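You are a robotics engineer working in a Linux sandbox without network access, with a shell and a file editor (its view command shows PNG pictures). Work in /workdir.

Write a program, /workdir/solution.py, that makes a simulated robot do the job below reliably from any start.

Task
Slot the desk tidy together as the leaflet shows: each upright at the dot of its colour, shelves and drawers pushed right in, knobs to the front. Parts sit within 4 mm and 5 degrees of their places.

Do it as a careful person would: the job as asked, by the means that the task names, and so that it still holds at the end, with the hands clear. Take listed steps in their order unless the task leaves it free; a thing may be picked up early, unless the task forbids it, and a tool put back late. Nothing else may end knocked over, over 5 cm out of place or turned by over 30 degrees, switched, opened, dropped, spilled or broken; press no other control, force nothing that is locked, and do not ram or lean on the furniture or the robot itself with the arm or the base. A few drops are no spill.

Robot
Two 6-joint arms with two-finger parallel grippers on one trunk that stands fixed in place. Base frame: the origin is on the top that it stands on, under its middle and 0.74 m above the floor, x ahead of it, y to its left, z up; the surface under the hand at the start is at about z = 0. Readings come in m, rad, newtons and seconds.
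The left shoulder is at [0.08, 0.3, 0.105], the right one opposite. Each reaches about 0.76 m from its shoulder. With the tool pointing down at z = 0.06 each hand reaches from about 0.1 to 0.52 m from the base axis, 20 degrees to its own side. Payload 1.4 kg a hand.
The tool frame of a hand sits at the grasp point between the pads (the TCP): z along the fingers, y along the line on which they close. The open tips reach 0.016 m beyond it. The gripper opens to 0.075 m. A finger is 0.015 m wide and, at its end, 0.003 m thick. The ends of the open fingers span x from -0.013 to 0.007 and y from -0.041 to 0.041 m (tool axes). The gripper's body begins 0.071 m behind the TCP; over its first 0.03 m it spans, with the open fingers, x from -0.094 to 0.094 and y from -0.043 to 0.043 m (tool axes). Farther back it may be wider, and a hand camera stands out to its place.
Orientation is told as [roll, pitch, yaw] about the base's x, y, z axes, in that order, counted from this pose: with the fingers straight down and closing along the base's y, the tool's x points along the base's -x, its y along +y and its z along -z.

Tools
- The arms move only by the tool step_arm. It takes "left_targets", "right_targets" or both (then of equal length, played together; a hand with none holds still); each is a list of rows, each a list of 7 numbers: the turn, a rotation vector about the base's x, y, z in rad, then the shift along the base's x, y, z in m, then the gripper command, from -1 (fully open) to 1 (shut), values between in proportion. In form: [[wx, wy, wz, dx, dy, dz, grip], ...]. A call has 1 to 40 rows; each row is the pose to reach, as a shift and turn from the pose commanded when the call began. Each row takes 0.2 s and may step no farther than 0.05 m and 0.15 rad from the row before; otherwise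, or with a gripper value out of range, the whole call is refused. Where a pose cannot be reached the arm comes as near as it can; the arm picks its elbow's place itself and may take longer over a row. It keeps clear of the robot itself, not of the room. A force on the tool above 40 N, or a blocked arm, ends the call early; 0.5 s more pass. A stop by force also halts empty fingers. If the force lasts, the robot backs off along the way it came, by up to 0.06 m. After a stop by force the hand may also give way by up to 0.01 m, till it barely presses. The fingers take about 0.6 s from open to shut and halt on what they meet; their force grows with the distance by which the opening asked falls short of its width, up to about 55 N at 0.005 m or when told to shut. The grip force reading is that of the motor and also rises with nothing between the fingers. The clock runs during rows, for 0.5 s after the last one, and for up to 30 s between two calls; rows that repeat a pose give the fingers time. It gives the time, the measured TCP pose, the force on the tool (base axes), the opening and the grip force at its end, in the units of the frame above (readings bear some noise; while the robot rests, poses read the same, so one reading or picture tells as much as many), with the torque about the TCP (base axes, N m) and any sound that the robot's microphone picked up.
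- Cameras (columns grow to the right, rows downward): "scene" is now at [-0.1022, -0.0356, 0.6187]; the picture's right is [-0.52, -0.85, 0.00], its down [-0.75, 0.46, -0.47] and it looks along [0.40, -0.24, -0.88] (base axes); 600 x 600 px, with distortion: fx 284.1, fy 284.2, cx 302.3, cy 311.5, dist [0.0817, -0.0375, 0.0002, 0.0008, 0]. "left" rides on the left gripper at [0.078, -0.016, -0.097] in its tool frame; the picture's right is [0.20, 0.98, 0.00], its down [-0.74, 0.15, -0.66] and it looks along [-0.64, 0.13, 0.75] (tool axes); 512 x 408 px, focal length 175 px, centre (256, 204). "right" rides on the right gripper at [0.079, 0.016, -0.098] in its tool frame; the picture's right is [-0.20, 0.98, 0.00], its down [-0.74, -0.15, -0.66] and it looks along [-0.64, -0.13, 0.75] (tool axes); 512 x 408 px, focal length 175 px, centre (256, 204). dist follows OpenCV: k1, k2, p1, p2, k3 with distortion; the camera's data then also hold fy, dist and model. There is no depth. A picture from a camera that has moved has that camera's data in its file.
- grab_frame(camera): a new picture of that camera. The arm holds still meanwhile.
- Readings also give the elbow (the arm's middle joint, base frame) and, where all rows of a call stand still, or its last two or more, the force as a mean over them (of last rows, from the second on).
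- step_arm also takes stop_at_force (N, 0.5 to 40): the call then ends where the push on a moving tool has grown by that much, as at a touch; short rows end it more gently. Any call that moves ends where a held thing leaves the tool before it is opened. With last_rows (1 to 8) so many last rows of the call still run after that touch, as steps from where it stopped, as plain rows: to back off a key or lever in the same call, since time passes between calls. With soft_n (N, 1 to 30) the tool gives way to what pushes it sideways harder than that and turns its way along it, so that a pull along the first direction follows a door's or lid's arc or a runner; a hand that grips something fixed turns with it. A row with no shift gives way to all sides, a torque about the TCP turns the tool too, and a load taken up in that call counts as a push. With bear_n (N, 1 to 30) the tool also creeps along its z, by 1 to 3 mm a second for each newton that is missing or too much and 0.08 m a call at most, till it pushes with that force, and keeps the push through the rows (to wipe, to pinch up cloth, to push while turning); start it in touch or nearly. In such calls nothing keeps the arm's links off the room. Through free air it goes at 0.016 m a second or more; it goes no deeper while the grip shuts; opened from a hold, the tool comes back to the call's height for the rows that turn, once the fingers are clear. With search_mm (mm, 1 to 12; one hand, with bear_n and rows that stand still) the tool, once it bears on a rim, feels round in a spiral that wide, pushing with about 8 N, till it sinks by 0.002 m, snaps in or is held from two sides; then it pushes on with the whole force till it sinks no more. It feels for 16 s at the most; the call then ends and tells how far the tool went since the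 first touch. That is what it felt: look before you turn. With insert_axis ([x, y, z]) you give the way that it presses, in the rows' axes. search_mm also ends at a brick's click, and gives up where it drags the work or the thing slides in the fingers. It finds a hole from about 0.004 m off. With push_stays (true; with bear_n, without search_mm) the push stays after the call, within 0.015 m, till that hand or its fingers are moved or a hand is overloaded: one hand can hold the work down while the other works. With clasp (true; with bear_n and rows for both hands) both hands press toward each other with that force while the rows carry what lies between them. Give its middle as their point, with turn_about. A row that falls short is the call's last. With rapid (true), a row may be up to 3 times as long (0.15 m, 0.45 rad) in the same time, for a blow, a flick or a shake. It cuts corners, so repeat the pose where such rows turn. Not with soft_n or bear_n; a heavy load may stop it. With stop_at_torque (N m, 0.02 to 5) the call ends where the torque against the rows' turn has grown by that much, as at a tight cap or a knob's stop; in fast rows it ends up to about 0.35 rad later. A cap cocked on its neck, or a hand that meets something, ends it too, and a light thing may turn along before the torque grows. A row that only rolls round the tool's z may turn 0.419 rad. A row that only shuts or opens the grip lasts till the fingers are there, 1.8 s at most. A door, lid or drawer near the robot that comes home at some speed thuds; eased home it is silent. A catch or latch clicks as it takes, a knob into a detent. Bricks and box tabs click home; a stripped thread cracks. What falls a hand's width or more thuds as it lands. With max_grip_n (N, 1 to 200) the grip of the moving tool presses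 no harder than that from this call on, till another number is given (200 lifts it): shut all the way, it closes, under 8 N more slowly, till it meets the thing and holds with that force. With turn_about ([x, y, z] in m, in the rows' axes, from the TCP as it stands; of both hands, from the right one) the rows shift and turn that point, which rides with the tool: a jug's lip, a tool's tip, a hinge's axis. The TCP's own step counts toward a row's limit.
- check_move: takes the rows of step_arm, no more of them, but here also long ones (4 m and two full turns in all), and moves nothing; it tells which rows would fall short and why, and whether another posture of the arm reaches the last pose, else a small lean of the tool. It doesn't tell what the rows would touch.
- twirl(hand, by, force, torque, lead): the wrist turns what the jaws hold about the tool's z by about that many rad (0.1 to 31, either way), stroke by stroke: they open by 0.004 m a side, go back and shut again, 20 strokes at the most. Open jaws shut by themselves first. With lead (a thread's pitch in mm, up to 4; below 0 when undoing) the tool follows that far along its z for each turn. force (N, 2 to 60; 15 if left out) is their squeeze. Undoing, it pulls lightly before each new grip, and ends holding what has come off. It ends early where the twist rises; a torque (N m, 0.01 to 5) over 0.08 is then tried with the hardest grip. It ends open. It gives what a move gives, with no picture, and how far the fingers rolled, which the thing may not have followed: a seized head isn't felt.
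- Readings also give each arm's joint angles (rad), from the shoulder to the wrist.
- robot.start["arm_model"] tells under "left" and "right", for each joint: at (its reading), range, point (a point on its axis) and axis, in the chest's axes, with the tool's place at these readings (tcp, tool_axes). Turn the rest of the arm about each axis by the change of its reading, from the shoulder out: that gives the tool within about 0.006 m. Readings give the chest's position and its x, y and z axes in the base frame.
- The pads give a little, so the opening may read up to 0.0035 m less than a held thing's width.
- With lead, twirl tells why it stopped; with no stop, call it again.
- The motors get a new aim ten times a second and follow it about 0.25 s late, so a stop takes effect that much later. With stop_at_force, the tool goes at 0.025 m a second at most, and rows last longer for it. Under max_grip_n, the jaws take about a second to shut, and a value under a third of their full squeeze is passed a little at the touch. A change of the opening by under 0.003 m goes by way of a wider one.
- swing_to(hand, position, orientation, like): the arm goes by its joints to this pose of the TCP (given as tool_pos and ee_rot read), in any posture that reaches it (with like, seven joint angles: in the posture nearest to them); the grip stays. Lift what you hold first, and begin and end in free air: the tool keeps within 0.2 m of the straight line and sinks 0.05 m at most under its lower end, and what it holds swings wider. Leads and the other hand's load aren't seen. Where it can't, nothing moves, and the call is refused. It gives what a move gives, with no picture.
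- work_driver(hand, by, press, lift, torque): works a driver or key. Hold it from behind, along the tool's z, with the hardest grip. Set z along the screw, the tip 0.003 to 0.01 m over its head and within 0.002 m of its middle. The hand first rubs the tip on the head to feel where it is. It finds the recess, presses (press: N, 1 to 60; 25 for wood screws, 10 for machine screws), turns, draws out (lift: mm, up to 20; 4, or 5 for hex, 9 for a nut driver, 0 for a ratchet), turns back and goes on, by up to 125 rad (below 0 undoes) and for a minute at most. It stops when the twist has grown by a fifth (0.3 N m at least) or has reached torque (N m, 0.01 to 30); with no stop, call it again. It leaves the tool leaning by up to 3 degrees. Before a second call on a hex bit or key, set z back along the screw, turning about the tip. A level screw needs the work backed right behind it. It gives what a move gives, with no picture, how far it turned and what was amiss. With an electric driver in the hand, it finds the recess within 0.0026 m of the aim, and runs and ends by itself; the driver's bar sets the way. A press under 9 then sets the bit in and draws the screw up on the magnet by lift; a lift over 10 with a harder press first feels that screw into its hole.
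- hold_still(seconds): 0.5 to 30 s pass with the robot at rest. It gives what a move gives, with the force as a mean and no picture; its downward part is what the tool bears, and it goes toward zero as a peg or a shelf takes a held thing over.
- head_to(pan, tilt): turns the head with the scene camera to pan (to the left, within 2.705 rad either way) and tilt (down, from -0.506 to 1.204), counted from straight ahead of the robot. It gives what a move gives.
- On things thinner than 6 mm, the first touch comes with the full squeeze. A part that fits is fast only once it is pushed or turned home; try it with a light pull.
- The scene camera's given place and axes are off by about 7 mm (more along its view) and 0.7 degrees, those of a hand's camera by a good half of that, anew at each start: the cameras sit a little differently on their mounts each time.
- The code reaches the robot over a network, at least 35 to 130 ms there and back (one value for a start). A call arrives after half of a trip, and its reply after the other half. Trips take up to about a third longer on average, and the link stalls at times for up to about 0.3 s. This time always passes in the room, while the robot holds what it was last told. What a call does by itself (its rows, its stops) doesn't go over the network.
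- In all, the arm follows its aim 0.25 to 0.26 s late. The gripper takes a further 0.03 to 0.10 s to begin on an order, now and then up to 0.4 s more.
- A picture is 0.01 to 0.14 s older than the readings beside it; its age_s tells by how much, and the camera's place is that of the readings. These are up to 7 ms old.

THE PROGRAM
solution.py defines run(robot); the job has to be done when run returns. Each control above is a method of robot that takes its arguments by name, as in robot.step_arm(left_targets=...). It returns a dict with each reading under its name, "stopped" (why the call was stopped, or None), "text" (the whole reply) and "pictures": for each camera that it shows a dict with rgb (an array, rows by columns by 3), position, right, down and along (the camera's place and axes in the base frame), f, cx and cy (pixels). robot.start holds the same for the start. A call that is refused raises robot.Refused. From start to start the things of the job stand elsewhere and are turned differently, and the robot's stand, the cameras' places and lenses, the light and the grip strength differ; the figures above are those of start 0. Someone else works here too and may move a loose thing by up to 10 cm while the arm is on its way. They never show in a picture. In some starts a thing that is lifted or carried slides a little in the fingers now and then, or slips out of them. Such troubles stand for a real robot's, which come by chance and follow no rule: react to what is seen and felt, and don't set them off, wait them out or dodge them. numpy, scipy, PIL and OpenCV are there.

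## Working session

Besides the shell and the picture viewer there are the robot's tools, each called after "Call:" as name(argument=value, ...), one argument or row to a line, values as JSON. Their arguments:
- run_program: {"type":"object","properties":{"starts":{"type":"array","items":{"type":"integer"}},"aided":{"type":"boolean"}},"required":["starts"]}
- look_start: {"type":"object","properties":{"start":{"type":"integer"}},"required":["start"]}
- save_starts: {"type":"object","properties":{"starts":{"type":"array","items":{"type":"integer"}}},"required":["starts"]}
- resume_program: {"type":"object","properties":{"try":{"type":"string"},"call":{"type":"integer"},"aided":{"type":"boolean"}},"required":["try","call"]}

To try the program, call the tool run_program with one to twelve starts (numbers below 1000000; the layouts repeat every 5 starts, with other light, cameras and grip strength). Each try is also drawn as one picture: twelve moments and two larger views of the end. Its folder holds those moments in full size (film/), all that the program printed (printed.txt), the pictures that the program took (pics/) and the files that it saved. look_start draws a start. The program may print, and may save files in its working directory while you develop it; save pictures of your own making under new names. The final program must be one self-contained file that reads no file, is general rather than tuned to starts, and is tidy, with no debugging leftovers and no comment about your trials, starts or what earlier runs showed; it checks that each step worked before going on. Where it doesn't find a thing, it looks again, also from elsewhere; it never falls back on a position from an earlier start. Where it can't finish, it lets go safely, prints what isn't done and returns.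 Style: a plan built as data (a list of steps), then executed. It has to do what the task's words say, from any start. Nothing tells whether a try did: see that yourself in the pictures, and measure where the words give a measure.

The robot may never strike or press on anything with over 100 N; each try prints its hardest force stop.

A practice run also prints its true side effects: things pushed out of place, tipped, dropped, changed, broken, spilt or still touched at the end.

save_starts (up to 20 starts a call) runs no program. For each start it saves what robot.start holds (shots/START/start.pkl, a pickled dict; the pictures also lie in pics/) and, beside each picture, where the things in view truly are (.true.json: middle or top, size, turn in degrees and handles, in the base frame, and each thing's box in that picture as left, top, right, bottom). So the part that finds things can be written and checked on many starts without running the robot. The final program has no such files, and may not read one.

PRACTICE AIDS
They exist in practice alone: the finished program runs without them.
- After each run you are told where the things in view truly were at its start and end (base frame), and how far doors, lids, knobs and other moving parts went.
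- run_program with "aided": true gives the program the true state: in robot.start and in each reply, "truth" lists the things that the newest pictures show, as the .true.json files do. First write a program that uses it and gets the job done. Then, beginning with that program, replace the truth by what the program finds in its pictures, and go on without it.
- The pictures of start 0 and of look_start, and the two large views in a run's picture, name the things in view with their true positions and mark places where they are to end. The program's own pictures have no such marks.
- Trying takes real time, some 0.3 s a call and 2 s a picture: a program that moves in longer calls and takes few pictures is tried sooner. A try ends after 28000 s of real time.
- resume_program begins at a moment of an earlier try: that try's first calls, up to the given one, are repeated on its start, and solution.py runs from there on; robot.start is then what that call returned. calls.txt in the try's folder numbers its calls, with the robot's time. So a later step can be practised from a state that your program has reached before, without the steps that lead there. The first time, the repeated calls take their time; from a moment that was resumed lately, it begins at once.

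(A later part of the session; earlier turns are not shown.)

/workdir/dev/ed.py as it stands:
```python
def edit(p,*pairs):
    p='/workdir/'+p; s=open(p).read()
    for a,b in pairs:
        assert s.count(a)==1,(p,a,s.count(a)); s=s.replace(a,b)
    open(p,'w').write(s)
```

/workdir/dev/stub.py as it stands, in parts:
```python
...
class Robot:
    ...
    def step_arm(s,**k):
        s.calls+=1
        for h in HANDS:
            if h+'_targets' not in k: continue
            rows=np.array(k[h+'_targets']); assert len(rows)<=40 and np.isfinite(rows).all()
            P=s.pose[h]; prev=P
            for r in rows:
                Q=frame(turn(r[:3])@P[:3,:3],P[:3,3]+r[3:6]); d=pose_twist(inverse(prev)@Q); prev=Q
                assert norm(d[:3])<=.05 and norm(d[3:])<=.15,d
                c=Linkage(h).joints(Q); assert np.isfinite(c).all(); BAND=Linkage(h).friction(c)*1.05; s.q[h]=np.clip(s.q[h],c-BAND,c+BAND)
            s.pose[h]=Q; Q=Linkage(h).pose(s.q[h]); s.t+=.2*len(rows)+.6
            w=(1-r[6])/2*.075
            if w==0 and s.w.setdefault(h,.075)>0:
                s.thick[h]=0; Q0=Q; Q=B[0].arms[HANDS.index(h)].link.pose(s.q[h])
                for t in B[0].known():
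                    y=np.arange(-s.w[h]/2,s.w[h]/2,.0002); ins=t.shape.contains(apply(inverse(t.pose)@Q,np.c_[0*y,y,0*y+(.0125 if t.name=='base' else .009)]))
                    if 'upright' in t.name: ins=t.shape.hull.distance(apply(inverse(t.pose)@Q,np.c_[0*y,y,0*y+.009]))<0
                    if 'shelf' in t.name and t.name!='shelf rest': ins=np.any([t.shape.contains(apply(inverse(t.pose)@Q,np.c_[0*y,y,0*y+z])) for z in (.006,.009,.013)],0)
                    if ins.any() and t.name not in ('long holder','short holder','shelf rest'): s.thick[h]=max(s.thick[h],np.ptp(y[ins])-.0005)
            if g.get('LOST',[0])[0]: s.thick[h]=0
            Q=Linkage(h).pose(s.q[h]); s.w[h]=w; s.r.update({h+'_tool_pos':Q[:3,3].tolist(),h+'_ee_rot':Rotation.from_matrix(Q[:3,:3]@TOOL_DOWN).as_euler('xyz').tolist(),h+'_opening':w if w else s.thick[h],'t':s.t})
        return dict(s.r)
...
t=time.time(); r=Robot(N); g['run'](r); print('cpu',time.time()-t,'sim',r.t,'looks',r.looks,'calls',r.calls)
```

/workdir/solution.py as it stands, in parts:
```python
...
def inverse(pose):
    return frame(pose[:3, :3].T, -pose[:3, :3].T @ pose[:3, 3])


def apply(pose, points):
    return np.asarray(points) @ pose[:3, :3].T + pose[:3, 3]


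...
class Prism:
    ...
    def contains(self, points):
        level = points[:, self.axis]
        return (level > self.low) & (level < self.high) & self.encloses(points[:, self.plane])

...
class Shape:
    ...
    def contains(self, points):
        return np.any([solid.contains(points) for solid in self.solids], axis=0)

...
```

```bash
cd /workdir; cat src/k_choose.py src/i_survey.py
```

```text
# ---------------------------------------------------------------- choosing hands, grips and places

AMPLE, ENOUGH, SCANT = 0.02, 0.0, -0.04
FARTHEST = 0.45


@dataclass(eq=False)
class Hold:
    """A hand and its grip on a part, and how deep the part can be held in its slot.

    Once the part is taken, origin is the carrier and seat that it came from. first_seat is its pose in the hand
    as it was taken, and last_seat that after it last slid.
    """

    arm: Arm
    part: Thing
    kind: Kind
    grip: Grip
    depth: float = 0
    origin: tuple = None
    first_seat: np.ndarray = None
    last_seat: np.ndarray = None

    @property
    def is_firm(self):
        return abs(self.arm.opening / MM - self.grip.thickness + 0.7) < min(2.5, self.grip.thickness / 2)

    @property
    def tool(self):
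        """The tool's pose for taking the part from where it stands."""
        return self.part.pose @ self.grip.pose


def built_before(bench, step):
    """What stands in the base when a step comes up, in the base's frame."""
    earlier = [(bench.things[done.parts[0]].shape.hull, done.home) for done in FITTINGS[:FITTINGS.index(step)]]
    return [(bench.base.shape.hull, np.eye(4)), *earlier]


@cache
def held_depths(bench, step):
    """For each grip: how far the part can go in before the fingers, opened a little, would meet the tidy."""
    kind, depths = step.kind, np.r_[0:step.kind.depth:2, step.kind.depth]
    found = []
    for grip in kind.grips:
        skin = apply(grip.pose, gripper_skin(grip.thickness + 8))
        gaps = gaps_to(built_before(bench, step), np.array([apply(step.seat(depth), skin) for depth in depths])).min(0)
        found.append(np.r_[-1, depths][np.argmin(np.r_[gaps, 0] > 2.5 * MM)])
    return found


def standing_poses(pose, kind):
    """The part's poses that the hand has to reach exactly to take it up or put it down."""
    return np.stack([pose, at(z=kind.lift / 2) @ pose], axis=-3)


def fitting_poses(step, depth):
    """The part's seats that the hand has to reach, for each corner that may lead: tilted before the mouth, and in."""
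    return np.array([[step.seat(-step.kind.run_up, corner), step.seat(0), step.seat(depth)] for corner in step.kind.corners[:2]])


def rooms_at(bench, grips, poses):
    """The least room that each hand has with each grip over the last axis of some poses of a part."""
    return np.array([[hand_room(arm, poses @ grip.pose).min(-1) for grip in grips] for arm in bench.arms])


def is_clear(bench, hold, poses, margin, but=()):
    """Whether the open hand stays off everything else at some poses of the part."""
    sweep = Sweep(hold.arm, bench.obstacles([hold.part, hold.arm, *but]), hold.grip.opening * MM)
    return sweep.gaps(hold.arm.link.joints(poses @ hold.grip.pose)).min() > margin


def takings(bench, part, kind, grips, but=()):
    """The room that each hand has with each grip to take a part from where it stands; -1 where it cannot."""
    poses = standing_poses(part.pose, kind)
    rooms = rooms_at(bench, grips, poses)
    for (a, g), room in np.ndenumerate(rooms):
        hold = Hold(bench.arms[a], part, kind, grips[g])
        if room <= SCANT or part.carrier is hold.arm or not is_clear(bench, hold, poses, MM, but):
            rooms[a, g] = -1
    return rooms


def fittings(bench, step, bases):
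    """The room that each hand has with each grip to fit a part, for some poses of the base."""
    return np.hstack([rooms_at(bench, [grip], bases[:, None, None] @ fitting_poses(step, depth)).max(-1)
                      - (depth < step.kind.least_hold) for grip, depth in zip(step.kind.grips, held_depths(bench, step))])


def merit(grips, taking, putting):
    """How good each hand and grip is (first two axes): its least room, counted less for later grips."""
    rank = np.arange(len(grips))[:, None] / len(grips)
    room = np.minimum(np.minimum(taking[..., None], putting) + 0.02, [[grip.worth] for grip in grips])
    return np.minimum(room, room * (1 - 0.3 * rank))


def best_hold(bench, step, parts, least, anywhere=False):
    """The best way to take one of some parts from where it stands (or from anywhere) into its place."""
    kind, options = step.kind, []
    fitting = fittings(bench, step, bench.base.pose[None])
    for part in parts:
        taking = np.ones(fitting.shape[:2]) if anywhere else takings(bench, part, kind, kind.grips)
        options += [(score, Hold(bench.arms[a], part, kind, kind.grips[g], held_depths(bench, step)[g]))
                    for (a, g, _), score in np.ndenumerate(merit(kind.grips, taking, fitting)) if score > least]
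    for score, hold in sorted(options, key=lambda option: -option[0]):
        poses = bench.base.pose @ fitting_poses(step, hold.depth)[:, :2]
        if is_clear(bench, hold, poses[hand_room(hold.arm, poses @ hold.grip.pose).min(1).argmax()], 4 * MM, bench.arms):
            debug("hold", step.title, hold.part.name, hold.arm.hand, [g is hold.grip for g in kind.grips].index(True), hold.depth, round(score, 2))
            return hold
    return None


def table_poses(bench, shape, xs, headings):
    """Poses for a shape on what surely is table: between the arms' stands, or between things that stand on it."""
    ys = np.concatenate([(-0.38, 0.38), *(thing.corners[:, 1] for thing in bench.standing())])
    rows = grid(xs, np.arange(ys.min(), ys.max(), xs[1] - xs[0]), headings * DEG)
    poses = frames(about(2, rows[:, 2]), rows * (1, 1, 0))
    reach = apply_each(poses, shape.hull.corners)[..., 1]
    return poses[(reach.min(1) > ys.min()) & (reach.max(1) < ys.max())]


def gaps_round(bench, poses, points, but):
    """How far some points of a thing would stay from all else and from the table's back, for each of some poses."""
    placed = apply_each(poses, points)
    return np.minimum(gaps_to(bench.obstacles(but), placed).min(0), FARTHEST + 0.01 - placed[..., 0].max(1))


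WORKING_AREA = Hull(np.r_[grid((-111, 111), (-58, 58), (0, 20)), grid((-105, 105), [-150], (25, 60))] * MM)


def table_places(bench, part):
    """Free poses on the table for a part, clear of the room that is needed round the base."""
    poses = table_poses(bench, part.shape, np.arange(0.15, 0.42, 0.02), np.arange(-135, -44, 22.5))
    poses = poses[gaps_round(bench, poses, part.shape.hull.dots(0.02), [part]) > 0.025]
    poses = poses[WORKING_AREA.distance(apply(inverse(bench.base.pose), poses[:, :3, 3])) > 0.07]
    return poses @ shift(z=-part.shape.bounds[0, 2])


def stopovers(bench, part, kind):
    """Free places, as (carrier, seat), where a part can be put down and taken up anew."""
    if kind is SHELF:
        places = [(bench.things["shelf rest"], at(x, 0, 14)) for x in (-88, 0, 88)]
        places += [(bench.things[name], at(x, y, 20)) for name, y in (("long holder", -33), ("short holder", -28))
                   for x in (-45, 0, 45)]
        return [(carrier, seat) for carrier, seat in places
                if gaps_round(bench, (carrier.pose @ seat)[None], part.shape.hull.dots(0.01), [part, carrier])[0] > 0.015]
    return [(None, pose) for pose in table_places(bench, part)] if kind is DRAWER else []


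def best_stopover(bench, step, parts, spare_grips, least):
    """A hold on one of some parts, and the putting down after which it can be taken to its place."""
    kind, options = step.kind, []
    fitting = fittings(bench, step, bench.base.pose[None])
    for part in parts:
        places = stopovers(bench, part, kind)
        if not places:
            continue
        grips = [*kind.grips, *spare_grips]
        poses = np.array([seat if carrier is None else carrier.pose @ seat for carrier, seat in places])
        there = rooms_at(bench, grips, standing_poses(poses, kind))
        onward = np.minimum(there[:, :len(kind.grips)] - 0.02, fitting + 0.02).max((0, 1))
        score = merit(grips, takings(bench, part, kind, grips), np.minimum(there, onward) - 0.02)
        score = np.minimum(score, score * (1 - 0.5 * norm(poses[:, :3, 3] - part.pose[:3, 3])))
        options += [(score[a, g, p], Hold(bench.arms[a], part, kind, grips[g]), places[p], poses[p])
                    for a, g, p in np.argwhere(score > least)]
    for score, hold, place, pose in sorted(options, key=lambda option: -option[0])[:60]:
        with supposing(bench):
            hold.part.put(*place)
            if is_clear(bench, hold, standing_poses(pose, kind), MM, place[:1]) and best_hold(bench, step, [hold.part], least):
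                debug("stopover", hold.part.name, hold.arm.hand, round(score, 2), tw(pose))
                return hold, partial(set_down, bench, *place)
    return None


def meeting_poses(bench, part):
    """Free poses for a part in the air between the arms, none of them far from upright."""
    rotations = Rotation.random(8000, random_state=0).as_matrix()
    rotations = rotations[rotations[:, 2, 2] > 0.6]
    middles = np.random.default_rng(0).uniform((0.22, -0.2, 0.12), (0.42, 0.2, 0.32), (len(rotations), 3))
    poses = frames(rotations, middles) @ shift(*-part.shape.middle)
    return poses[gaps_round(bench, poses, part.shape.hull.dots(0.03), [part, *bench.arms]) > 0.035]


def hands_apart(first, second):
    """How far from each other two hands stay, with two grips on a part, while one of them comes or goes."""
    ways = [inverse(first.pose) @ at(*np.multiply(second.way_out, back)) @ second.pose for back in (0, 20, 40)]
    skins = apply_each(np.array(ways), gripper_skin(second.opening))
    return gaps_to([(hull, np.eye(4)) for hull in gripper_hulls(first.thickness + 10)], skins).min()


def best_handover(bench, step, part, grips):
    """A hold on a part, and the holding out after which the other hand can take it on.

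    The other hand had best take it straight to its place; it may also pass it back once, or put it down.
    """
    kind, poses, options = step.kind, meeting_poses(bench, part), []
    may_relay = part.carrier not in bench.arms
    onward = np.minimum(rooms_at(bench, kind.grips, standing_poses(poses, kind)),
                        fittings(bench, step, bench.base.pose[None]))
    for (a, g), taking in np.ndenumerate(takings(bench, part, kind, grips)):
        if taking > SCANT:
            hold, gaps = Hold(bench.arms[a], part, kind, grips[g]), [hands_apart(grips[g], grip) for grip in kind.grips]
            giving = np.minimum(hand_room(hold.arm, poses @ hold.grip.pose), 0.4)
            passing = np.minimum(onward[1 - a], 10 * np.c_[gaps] - 0.04).max(0).clip(min=0 if may_relay else -1)
            scores = np.minimum(np.minimum(giving, passing), min(taking + 0.06, hold.grip.worth))
            scores += 0.1 * (giving + min(taking, hold.grip.worth) - np.abs(poses[:, 1, 3]))
            options += [(scores[p], hold, poses[p]) for p in np.argsort(-scores)[:4] if giving[p] > AMPLE]
    for score, hold, pose in sorted(options, key=itemgetter(0), reverse=True)[:24]:
        with supposing(bench):
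            hold.arm.joints, hold.arm.opening = hold.arm.solve(pose @ hold.grip.pose), hold.grip.thickness * MM
            part.put(hold.arm, inverse(hold.grip.pose))
            if is_clear(bench, hold, pose[None], 0.025) and best_move(bench, step, AMPLE, may_relay):
                debug("handover", part.name, hold.arm.hand, round(score, 2), tw(pose), "grip", tw(hold.grip.pose), hold.grip.thickness)
                return hold, partial(hold_out, bench, pose)
    return None


def best_detour(bench, step, part):
    """A hold on a part that stands or lies awkwardly, and what to do with it so that it can be taken anew."""
    kind, grips = step.kind, pinches(step.kind, part.shape)
    grips = [grip for grip, rooms in zip(grips, takings(bench, part, kind, grips).T) if rooms.max() > SCANT]
    return (best_stopover(bench, step, [part], grips, ENOUGH)
            or best_handover(bench, step, part, [*kind.grips, *kind.spare_grips, *grips]))


def best_move(bench, step, least, with_detours):
    """The next move for a step: a hold, and what to do with it first or None if the part can go straight in."""
    parts = bench.loose(step.parts)
    parts = [part for part in parts if part.carrier in bench.arms] or parts
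    if hold := best_hold(bench, step, parts, least):
        return hold, None
    detours = (best_detour(bench, step, part) for part in parts if with_detours)
    return best_stopover(bench, step, parts, step.kind.spare_grips, least) or next(filter(None, detours), None)


@contextmanager
def supposing(bench):
    """Lets things and arms be moved in thought only."""
    before = [(thing, dict(vars(thing))) for thing in (*bench.things.values(), *bench.arms)]
    try:
        yield
    finally:
        for thing, state in before:
            vars(thing).update(state)


def fingertip_pushes(bench, step, part, depth, least):
    """Hands and tool poses (in the part's frame) with which the shut fingertips can push it from a depth to home."""
    kind, way, options = step.kind, step.kind.end[:3, 2], []
    seats = np.array([step.seat(depth - 12), step.seat((depth + kind.depth) / 2), step.seat(kind.depth + 1)])
    for facing, lean, roll in product(range(0, 360, 30), range(0, 61, 10), (0, 45, -45, 90, -90)):
        tool = grip_pose(kind.push_at - 5 * Z * kind.slides_level, facing, lean) @ spin(z=roll * DEG) @ at(z=-16)
        tip = apply(tool, grid((-6, 6), (-3, 3), [16]) * MM)
        tool = shift(*way * (np.dot(kind.push_at, way) * MM - (tip @ way).max())) @ tool
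        for arm in bench.arms:
            room = hand_room(arm, bench.base.pose @ seats @ tool).min()
            if room > least + 0.04:
                options.append((min(room, 0.2) + 0.15 * tool[:3, 2] @ way - 0.0004 * abs(roll), arm, tool))
    for score, arm, tool in sorted(options, key=lambda option: -option[0]):
        shank = gripper_skin(0)[gripper_skin(0)[:, 2] < 0]
        if part.shape.hull.distance(apply(tool, shank)).min() > -MM and \
                Sweep(arm, bench.obstacles([part]), 0).gaps(arm.link.joints(bench.base.pose @ seats @ tool)).min() > 2 * MM:
            debug("push", arm.hand, round(score, 2), tool[:3, 2], tool[:3, 0])
            yield arm, tool


def rehearse(bench, pose, least):
    """Whether all parts could be fitted with the base at a pose, the hands having some least room."""
    with supposing(bench):
        bench.base.put(None, pose)
        for step in FITTINGS:
            hold, interlude = best_move(bench, step, least, least < ENOUGH) or (None, None)
            if interlude:
                hold = best_hold(bench, step, [hold.part], least, anywhere=True)
            if hold is None:
                debug("rehearsal fails", step.title, tw(pose))
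                return False
            hold.part.put(bench.base, step.home)
            if hold.depth < step.kind.depth and not any(fingertip_pushes(bench, step, hold.part, hold.depth, least)):
                debug("rehearsal fails to push", step.title, tw(pose))
                return False
    return True


def step_scores(bench, poses):
    """For each step and each of some poses of the base: roughly how much room the hands would have."""
    scores, gone = [], [bench.base]
    for step in FITTINGS:
        kind, fitting, parts = step.kind, fittings(bench, step, poses), bench.loose(step.parts)
        taking = np.array([takings(bench, part, kind, [*kind.grips, *kind.spare_grips], gone) for part in parts])
        score = merit(kind.grips, taking[..., :len(kind.grips)].max(0), fitting).max((0, 1))
        if kind.spare_grips:
            share = np.where(taking.max(2).min(0) > 0, 0.6, 0.35)
            score = np.maximum(score, (share[:, None] * fitting.max(1).clip(max=0.3)).max(0) - 0.02)
        scores.append(np.maximum(score, 0.2 * fitting.max((0, 1)).clip(max=0.3) - 0.1 - (fitting.max((0, 1)) < AMPLE)))
        gone += parts
    return np.array(scores)


def base_poses(bench, points, margin):
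    """Poses on the table at which some points of the base stay free, and how far these are from other things."""
    poses = table_poses(bench, bench.base.shape, np.arange(0.22, 0.4, 0.015), np.arange(-172.5, 1, 7.5))
    poses = poses[gaps_round(bench, poses, points[::12], [bench.base]) > margin]
    gaps = gaps_round(bench, poses, points, [bench.base])
    return poses[gaps > margin], gaps[gaps > margin]


def carries(bench, poses):
    """For each of some poses: the best hold for carrying the base there, and how good that is."""
    putting = rooms_at(bench, BASE.grips, standing_poses(poses, BASE))
    merits = merit(BASE.grips, takings(bench, bench.base, BASE, BASE.grips), putting).reshape(-1, len(poses))
    holds = [Hold(arm, bench.base, BASE, grip) for arm in bench.arms for grip in BASE.grips]
    return [holds[index] for index in merits.argmax(0)], merits.max(0)


def best_base_pose(bench):
    """A free pose for the base at which the hands have most room for all steps."""
    poses, gaps = base_poses(bench, WORKING_AREA.dots(0.02), 0.01)
    scores = step_scores(bench, poses)
    total = scores.min(0) + 0.3 * scores.mean(0) + np.minimum(gaps, 0.03) - 0.03 * (carries(bench, poses)[1] < 0.03)
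    total -= 0.15 * np.array([apart(bench.base.pose, pose) for pose in poses])
    best = []
    while len(best) < 14 and total.max(initial=-1) > -0.15:
        best.append(total.argmax())
        distances = np.array([apart(poses[best[-1]], pose) for pose in poses])
        total -= np.where(distances < 0.03, 9, 0.03 * (distances < 0.1))
    for least, index in product((AMPLE, ENOUGH, SCANT / 2), best):
        debug("base pose", tw(poses[index]), round(gaps[index], 3), scores[:, index])
        if rehearse(bench, poses[index], least):
            return poses[index]
    raise Trouble("there is no place for the base at which the hands reach all parts")


def best_carry(bench, goal):
    """A hold on the base and the pose to carry it to: a goal, or else a free one on the way there."""
    poses = np.r_[goal[None], base_poses(bench, bench.base.shape.hull.dots(0.02), 0.02)[0]]
    holds, merits = carries(bench, poses)
    index = np.argmin([apart(pose, goal) for pose in poses] + (merits < 0.03) + 9 * (merits < 0))
    debug("carry", holds[index].arm.hand, round(merits[index], 2), tw(poses[index]))
    if merits[index] < 0:
        raise Trouble("no hand can carry the base")
    return holds[index], poses[index]

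# ---------------------------------------------------------------- the first look round

ASIDE = np.array([0.9, 0.6, 0.7, 1.3, 1.57, 0.0])


def clear_the_view(bench):
    for arm in bench.arms:
        arm.find_fingers(View(bench.robot.start["pictures"][arm.hand]))
        arm.glide(arm.link.eased(shift(z=0.09) @ arm.pose), 0.015)
        arm.glide(arm.link.eased(shift(z=0.03) @ arm.pose, 0.3), 0.02)
    bench.stand_back()


def views_of_the_table(bench):
    """Cameras in turn, with the area to search: the head with the arms moved aside or itself turned, then the hands."""
    pan, tilt = bench.robot.start["head pan, tilt"]
    yield bench.head, TABLE
    for arm in sorted(bench.arms, key=lambda arm: -arm.link.side * pan):
        bench.travel(arm, ASIDE)
        yield bench.head, TABLE
        bench.park(arm)
    for swing in (0.6, -0.6, 0):
        bench.robot.head_to(pan=pan + swing, tilt=tilt)
        yield bench.head, TABLE
    for y in sorted((0, -0.3, 0.3, -0.6, 0.6), key=lambda y: -y * pan):
        for arm, pose in islice(bench.viewpoints(np.array([0.3, y, 0.14]), 0.2), 2):
            bench.reach(arm, pose)
            yield arm, np.c_[TABLE[:, 0], (y - 0.25, y + 0.25)]


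def sort_uprights(bench, view):
    """Reads the colour on top of each upright in the holder; tells whether all four are plain."""
    uprights = [bench.things[colour + " upright"] for colour in SLOT_X]
    seats, mark = [upright.seat for upright in uprights], grid((-1.5, 0, 1.5), (5, 9, 13), [148]) * MM
    votes = np.array([view.likeness_at(apply(upright.pose, mark), view.blind).mean(0) for upright in uprights])
    votes = votes[:, [PAINT_INDEX[colour] for colour in SLOT_X]]
    order = max(permutations(range(4)), key=lambda order: votes[order, range(4)].sum())
    debug("colours", order, votes[order, range(4)], votes.sum())
    for upright, place in zip(uprights, order):
        upright.seat = seats[place]
    return np.sort(votes[order, range(4)])[1] > 0.15


def survey(bench, step):
    clear_the_view(bench)
    missing, doubtful = [bench.things[name] for name in STANDING], []
    for eye, area in views_of_the_table(bench):
        view = eye.look()
        for root in missing:
            if 0 < bench.find(eye, view, root, area) < (0.5 if eye is bench.head else 1):
                doubtful.append(root)
        missing = [root for root in missing if root.place is None]
        if not missing:
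            break
    else:
        raise Trouble("not found: " + ", ".join(root.name for root in missing))
    for root in doubtful:
        bench.inspect(root)
    bench.inspect(bench.things["short holder"], partial(sort_uprights, bench))
    bench.inspect(bench.base)


# ---------------------------------------------------------------- a part that has got away

def find_fallen(bench, part, spots):
    """Looks from more and more sides round some spots how a part lies; tells whether it was made out."""
    others = [thing for thing in bench.known() if thing is not part]
    lumps = [thing.corners for thing in others if thing.shape.paint != PAINT_INDEX["pine"]]
    lumps += [zone.corners for zone in bench.zones if part.shape.paint == PAINT_INDEX["white"]]
    area = np.clip([np.min(spots, axis=0)[:2] - 0.18, np.max(spots, axis=0)[:2] + 0.18], *TABLE)
    views, before = [bench.head.look()], part.body
    for spot, lean in zip([*spots[:2], None, None], (15, 30, 0, 45)):
        x, y, _ = part.middle if spot is None else spot
        for arm, pose in islice(bench.viewpoints(np.array([x, y, 0.13]), 0.12, None, lean), 3):
            bench.reach(arm, pose)
            views.append(arm.look())
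            keep("drop " + part.name, views[-1], [before], [thing.body for thing in others])
        quality, part.seat = likely_lie(views, before, [thing.body for thing in others], lumps, area)
        part.seat = shift(z=-min(part.corners[:, 2].min(), 0)) @ part.seat
        debug("FALLEN", part.name, round(quality, 2), tw(part.pose), part.middle)
        if quality > SURE:
            break
    return quality > 0.5


def seek(bench, part, *spots):
    """Finds a part that may have left its place or seat, or have been lost at some other spots."""
    if isinstance(part.carrier, Thing):
        with suppress(Trouble):
            return bench.inspect(part.root, lambda view: bench.refit(view, part, SEATED, 0.6))
    part.put(Ground, part.pose)
    bench.stand_back()
    bench.glance()
    if not find_fallen(bench, part, [*spots, part.middle]):
        raise Trouble(f"the {part.name} is not to be found")
    if part.name in STANDING and apart(part.pose, flattened(part.pose)) < 0.011:
        bench.stand(part, flattened(part.pose), 4)
```

```bash
cd /workdir/dev; cat > p_tmp.py <<'EOF'
from ed import edit
edit('dev/stub.py',("                    if ins.any() and t.name not in","                    if not ins.any() and t.name!='base': ins=np.any([t.shape.contains(apply(inverse(t.pose)@Q,np.c_[0*y+x,y,0*y+z])) for z in (.011,.013,.0155) for x in (-.004,0,.004)],0)\n                    if ins.any() and t.name not in"))
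EOF
python3 p_tmp.py; cd ..; echo "MODE, SEED = 'C', 0" > dev/mode.py; dev/build.sh dev/e4.py dev/mode.py dev/e6.py; cp solution.py /tmp/sol_C.py; cd dev; (SOL=/tmp/sol_C.py STARTS="2 3" ./stubs.sh > /tmp/stubC.txt 2>&1 &) ; cat ../src/h_bench.py
```

```text
# ---------------------------------------------------------------- what is known of the table

PARKED = np.array([-0.3, -0.87, 1.9, -0.5, 1.57, 0.0])
PARKED_ARM = Hull(grid((-0.2, 0.14), (0.22, 0.38), (0, 0.7)))
SHELVES = ("shelf 1", "shelf 2", "shelf 3")
STANDING = ("base", "long holder", "short holder", "shelf rest", "pink drawer", "mint drawer", "purple drawer")
SEATED = ((1, 1, 0.3), 0.7), ((4, 4, 1), (2, 2, 3))
UNSEATED = (2, 1.5), (5, 3), (9, 4)


def grip_pose(point, facing, lean):
    """A tool pose at a point (mm): camera facing that way round z, fingers leaning the same way (degrees)."""
    return at(*point) @ spin(z=facing * DEG) @ spin(y=-lean * DEG) @ frame(TOOL_DOWN)


def hand_room(arm, poses):
    """For many tool poses: the joints' leeway, or less near the robot's own body and in shunned postures."""
    joints = arm.link.joints(poses)
    told, places = arm.told.unfold(np.nan_to_num(joints))
    points = np.stack([places[..., 2, :], places[..., 3, :], (told @ arm.mount)[..., :3, 3], told[..., :3, 3]], axis=-2)
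    trunk = np.hypot(points[..., 0] + 0.22 * np.maximum(points[..., 2] - 0.04, 0), points[..., 1]) - 0.04
    gaps = np.min([trunk, COLUMN.distance(points - arm.told.foot),
                   PARKED_ARM.distance(points * (1, -arm.link.side, 1))], axis=0)
    gaps -= (LINK_RADIUS, LINK_RADIUS, CAMERA_RADIUS, 0.03)
    shunned = np.any(norm((joints[..., None, :] - arm.shunned) * JOINT_LEVER) < 0.025, axis=-1)
    return np.minimum(np.minimum(leeway(joints), 4 * gaps.min(-1)), np.where(shunned, -0.035, 1))


def unpacked_kit():
    """All things by name, the parts sitting in their holders."""
    shapes = {"base": base_shape(), "back board": board_shape(), "panda rail": rail_shape(),
              "lemon panel": panel_shape(), "shelf rest": rest_shape(),
              "long holder": Shape([block(-125, 125, -55, 55, 0, 20, "pine")]),
              "short holder": Shape([block(-80, 80, -50, 50, 0, 20, "pine")])}
    for colour, grooves in zip(SLOT_X, ((0, 1), (1, "panel"), ("panel", 2), (2, 0))):
        shapes[colour + " upright"] = upright_shape(colour, *grooves)
    shapes.update({name: shelf_shape() for name in SHELVES})
    shapes.update({paint + " drawer": drawer_shape(paint) for paint in ("pink", "mint", "purple")})
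    things = {name: Thing(name, shape) for name, shape in shapes.items()}
    for name, seat in (("lemon panel", at(0, -36, 5)), ("panda rail", at(0, 0, 5)), ("back board", at(0, 36, 0))):
        things[name].put(things["long holder"], seat)
    for colour, x in zip(SLOT_X, (-57, -19, 19, 57)):
        things[colour + " upright"].put(things["short holder"], at(x))
    for name, x in zip(SHELVES, (-88, 0, 88)):
        things[name].put(things["shelf rest"], at(x, 0, 14))
    return things


class Doubt:
    """The joint uncertainty (mm, degrees) of the arms' offsets, the scene camera's seat and the things' places."""

    def __init__(self, spreads):
        ends = np.cumsum([len(values) for values in spreads.values()])
        self.span = {owner: np.arange(end - len(spreads[owner]), end) for owner, end in zip(spreads, ends)}
        self.matrix = np.diag(np.concatenate(list(spreads.values())) ** 2.0)

    def widen(self, owner, spreads):
        self.matrix[self.span[owner], self.span[owner]] += np.square(spreads)

    def rows(self, eye, thing):
        """How each error would move a thing in the picture of a camera, as twists."""
        rows = np.zeros((6, len(self.matrix)))
        rows[:, self.span[eye]], rows[:, self.span[thing]] = -eye.twists, thing.twists
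        return rows

    def spreads(self, owner):
        """Independent corrections (columns), each one spread large."""
        return np.linalg.cholesky(self.matrix[np.ix_(self.span[owner], self.span[owner])])

    def tilt(self, eye):
        """By how many degrees a camera may be turned from its pose."""
        return np.linalg.norm(eye.twists[3:] @ self.spreads(eye)) / np.sqrt(3) / DEG

    def explains(self, eye, thing, twist, noise):
        rows = self.rows(eye, thing)
        return twist @ np.linalg.solve(rows @ self.matrix @ rows.T + noise, twist) < 20

    def learn(self, eye, thing, twist, noise):
        """Shares out a seen misplacement among its likely causes; a surprising one means that the thing moved."""
        rows = self.rows(eye, thing)
        for spread in (0, 3, 10, 60):
            self.widen(thing, (spread, spread, spread / 2))
            if self.explains(eye, thing, twist, noise):
                break
        else:
            rows[:, self.span[eye]] = 0
        expected = rows @ self.matrix @ rows.T + noise
        debug("  learn", thing.name, spread, round(twist @ np.linalg.solve(expected, twist), 1))
        gain = np.linalg.solve(expected, rows @ self.matrix).T
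        self.matrix = self.matrix - gain @ expected @ gain.T
        for owner, span in self.span.items():
            owner.correct(gain[span] @ twist)


class Bench:
    """The arms, the things, and the looking and travelling that every step needs.

    hold is the hold on the part that is being carried, if any; fitted tells which part each step has put in.
    """

    def __init__(self, robot):
        self.robot = robot
        self.arms = [Arm(robot, hand) for hand in HANDS]
        self.things = unpacked_kit()
        self.base, self.hold, self.fitted = self.things["base"], None, {}
        self.head, self.zones = Head(robot, self.arms), [leaflet_zone(-1, 1)]
        self.doubt = Doubt({self.head: (6, 6, 9, 0.7, 0.7, 0.7),
                            **{arm: (0.7, 0.7, 1, 3, 2.3, 3.3, 2, 2, 2) for arm in self.arms},
                            **{thing: (0, 0, 0) for thing in self.things.values()}})

    def known(self):
        return [thing for thing in self.things.values() if thing.root.seat is not None]

    def standing(self):
        return [thing for thing in self.known() if thing.carrier is None]

    def carried(self, carrier):
        return [thing for thing in self.things.values() if thing.carrier is carrier]

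    def loose(self, names):
        """Those of some parts that are not in the tidy yet."""
        return [self.things[name] for name in names if self.things[name].carrier is not self.base]

    def group(self, root, pose):
        """The bodies of a thing and of what sits in it, if it stood at a pose."""
        return [(root.shape, pose)] + [(thing.shape, pose @ thing.seat) for thing in self.carried(root)]

    def strangers(self, root):
        return [thing.body for thing in self.known() if thing.root is not root]

    def other(self, arm):
        return self.arms[1 - self.arms.index(arm)]

    def obstacles(self, but=()):
        unseen = [UNSEEN] * (len(self.known()) < len(self.things))
        fixtures = [(hull, np.eye(4)) for hull in (*TRUNK, WALL, *self.zones, *unseen)]
        busy = [hull for arm in self.arms if self.carried(arm) and arm not in but for hull in arm.hulls()]
        return fixtures + busy + [thing.obstacle for thing in self.known() if thing not in but]

    # ------------------------------------------------------------ travelling

    def travel(self, arm, joints):
        load = self.carried(arm)
        sweep = Sweep(arm, self.obstacles(load + self.arms) + self.other(arm).hulls(), max(arm.opening, arm.width),
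                      [(thing.shape, thing.seat) for thing in load])
        for margin, rounds in ((0.025, 24), (0.016, 50), (0.009, 120)):
            corners = Route(sweep, arm.joints, joints, margin).corners(rounds)
            if corners is not None:
                break
        else:
            raise Trouble(f"there is no free way for the {arm.hand} arm")
        debug("travel", arm.hand, margin, len(corners), round(norm(np.diff(corners, axis=0) * JOINT_LEVER).sum(), 2), joints)
        path = []
        for first, last in zip(corners, corners[1:]):
            count = 4 + int(norm((last - first) * JOINT_LEVER) / 0.026)
            path += list(first + np.sin(np.linspace(0, np.pi / 2, count + 1)[1:, None]) ** 2 * (last - first))
        arm.move(path)

    def park(self, arm):
        if np.abs(arm.joints - PARKED).max() > 0.15:
            self.travel(arm, PARKED)

    def stand_back(self):
        for arm in self.arms:
            self.park(arm)

    def reach(self, arm, pose):
        """Takes a hand to a pose, or one leaned a little from it, with the other arm out of the way if idle."""
        if not self.carried(self.other(arm)):
            self.park(self.other(arm))
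        self.travel(arm, arm.solve(arm.link.eased(pose)))

    # ------------------------------------------------------------ looking

    def stand(self, thing, pose, spread):
        """Takes a thing to stand at a pose, give or take some millimetres."""
        thing.put(None, pose)
        self.doubt.widen(thing, (spread, spread, spread / 2))

    def locate(self, view, root, area, tilt):
        """The likeliest pose of a thing in an area of the table, and the share of its outline that is found there."""
        others, found = self.strangers(root), [(0.0, 0.0, np.eye(4))]
        hidden = view.blind | view.covered([apply(pose, shape.hull.corners) for shape, pose in others], 0)
        turned = spin(z=-np.pi / 2 if root.place is None else heading(root.place))
        for colour, place in likely_places(view, self.group(root, turned), hidden, area, 4):
            place = place @ turned
            pixels_per_mm = view.pixels_per_mm(apply(place, root.shape.middle))
            fit = Fit(view, self.group(root, place), freedom(place, (4 + tilt, 4 + tilt, 4 * tilt), (tilt, tilt, 5)), others,
                      round(4 + (8 + 3 * tilt) * pixels_per_mm))
            if colour > 0.12 and fit.count > 30:
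                found.append((fit.quality + colour, fit.quality, fit.motion @ place))
            debug("   candidate", round(colour, 2), round(fit.quality, 2), fit.count, tw(place), tw(fit.motion @ place))
        _, quality, pose = max(found, key=lambda entry: entry[0])
        debug("locate", root.name, round(quality, 2), tw(pose))
        return pose, quality

    def find(self, eye, view, root, area=None, play=1):
        """Finds a standing thing in a camera's picture and learns from that; gives the share of its outline seen.

        It is sought where it stood, then in an area of the table (two corners) or else round its old place.
        play is how much the camera may be bent away from its pose, counted from that of a hand in free air.
        """
        noise = eye.give @ eye.give.T * play ** 2

        def aligned():
            view.pose = eye.camera
            rows, loose = self.doubt.rows(eye, root), freedom(root.place, (3, 3, 0), (0, 0, 1.2))
            spread = rows @ self.doubt.matrix @ rows.T + noise + loose @ loose.T
            fit = Fit(view, self.group(root, root.place), np.linalg.cholesky(spread), self.strangers(root),
                      6 if eye is self.head else 16)
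            debug("find", getattr(eye, "hand", "head"), root.name, round(fit.quality, 2), fit.count, tw(inverse(root.place) @ fit.motion @ root.place))
            keep("find", view, self.group(root, root.place), self.strangers(root), fit)
            return fit

        fit = None if root.place is None else aligned()
        if fit is None or fit.quality < 0.6:
            area = root.place[:2, 3] + [[-0.13], [0.13]] if area is None else area
            pose, quality = self.locate(view, root, area, max(self.doubt.tilt(eye), 0.7))
            if quality > max(LIKELY, fit.quality + 0.08 if fit else 0):
                debug("PLACED", root.name, tw(pose), tw(root.place) if fit else "")
                if fit is None or not self.doubt.explains(eye, root, unscrew(pose @ inverse(root.place)), 25 * noise):
                    self.stand(root, pose, 60)
                self.doubt.learn(eye, root, unscrew(pose @ inverse(root.place)), 25 * noise)
                fit = aligned()
        if fit is None or not fit.is_likely:
            return 0.0
        seen = inverse(view.pose) @ fit.motion @ root.place
        self.doubt.widen(root, (0.3, 0.3, 0.1))
        self.doubt.widen(eye, 0.01 if eye is self.head else 0.08)
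        self.doubt.learn(eye, root, unscrew(fit.motion), (fit.doubt + noise) * (SURE / fit.quality) ** 4)
        view.pose = eye.camera
        root.seat = root.place if eye is self.head else view.pose @ seen
        debug("  offsets", eye.link.offsets / DEG if eye is not self.head else tw(eye.fix), "place", tw(root.place)[[0, 1, 5]], "seen", tw(inverse(root.place) @ root.seat))
        return fit.quality

    def glance(self, area=None):
        """Looks over the whole table for things that are no longer where they were."""
        view = self.head.look()
        for root in self.standing():
            self.find(self.head, view, root, area)
        self.zones = leaflet_zones(view)
        debug("zones", [zone.bounds[:, 1].round(2) for zone in self.zones])

    def sight(self, arm, root, play=1):
        """Finds a thing that sits in no other in a new picture of a hand's camera; gives that picture or None."""
        view = arm.look()
        if root.carrier is not None:
            view.blind |= self.other(arm).covers(view, 1)
            return view if self.refit(view, root, UNSEATED, 0.5) else None
        if self.doubt.tilt(arm) > 1.2:
            spreads, groups = self.doubt.spreads(arm), [self.group(thing, thing.place) for thing in self.standing()]
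            arm.correct(spreads @ likely_bearing(view, groups, arm.twists @ spreads))
            debug("bearing", arm.hand, arm.link.offsets / DEG)
        return view if self.find(arm, view, root, play=play) else None

    def refit(self, view, part, spreads, least_quality):
        """Corrects a part's seat by a picture, trying wider (mm, degrees) spreads as needed; tells if it was found."""
        others, fits = [thing.body for thing in self.known() if thing is not part], []
        pixels_per_mm = view.pixels_per_mm(part.middle)
        for shifts, turns in spreads:
            reach = round(3 + 2 * pixels_per_mm * (np.max(shifts) + np.max(turns)))
            fits.append(Fit(view, [part.body], freedom(part.pose, shifts, turns), others, reach))
            debug("  refit", part.name, round(fits[-1].quality, 2), fits[-1].count, tw(inverse(part.pose) @ fits[-1].motion @ part.pose))
            keep("refit", view, [part.body], others, fits[-1])
            if fits[-1].quality > SURE:
                break
        fit = fits[int(np.argmax([fit.quality - 0.04 * rank for rank, fit in enumerate(fits)]))]
        if fit.quality > least_quality:
            part.seat = part.seat @ inverse(part.pose) @ fit.motion @ part.pose
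        return fit.quality > least_quality

    def viewpoints(self, point, size=0.0, facing=None, best_lean=15):
        """Hands and free poses, the best first, from which a thing of some size at a point can be seen."""
        options = []
        for arm, swing, lean, far in product(self.arms, range(-80, 81, 20), range(-15, 61, 15), (0.07, 0.11, 0.17)):
            outward = (point - arm.link.foot)[:2]
            ahead = np.arctan2(outward[1], outward[0]) if facing is None else facing
            pose = grip_pose(point / MM, ahead / DEG + swing, lean) @ shift(-0.2 * size, 0, -far)
            room = hand_room(arm, pose)
            if room > 0.05 and not self.carried(arm):
                cost = 0.003 * abs(lean - best_lean) + 0.002 * abs(swing) + 0.6 * abs(far - 0.1) + 0.3 * norm(outward)
                options.append((cost - min(room, 0.15), arm, pose))
        given = []
        for _, arm, pose in sorted(options, key=lambda option: option[0]):
            if all(apart(pose, earlier) > 0.08 for earlier in given) and \
                    Sweep(arm, self.obstacles(), arm.width).gaps(arm.solve([pose])).min() > 0.025:
                given.append(pose)
                yield arm, pose

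    def inspect(self, root, accept=lambda view: True):
        """Looks at a standing thing from close by, from several sides if need be."""
        height = max(apply(pose, shape.hull.corners)[:, 2].max() for shape, pose in self.group(root, np.eye(4)))
        for _ in range(2):
            for arm, pose in islice(self.viewpoints(apply(root.pose, 0.7 * height * Z), height), 3):
                self.reach(arm, pose)
                view = self.sight(arm, root)
                if view and accept(view):
                    return
            self.stand_back()
            self.glance(TABLE)
        raise Trouble(f"the {root.name} cannot be made out")
```

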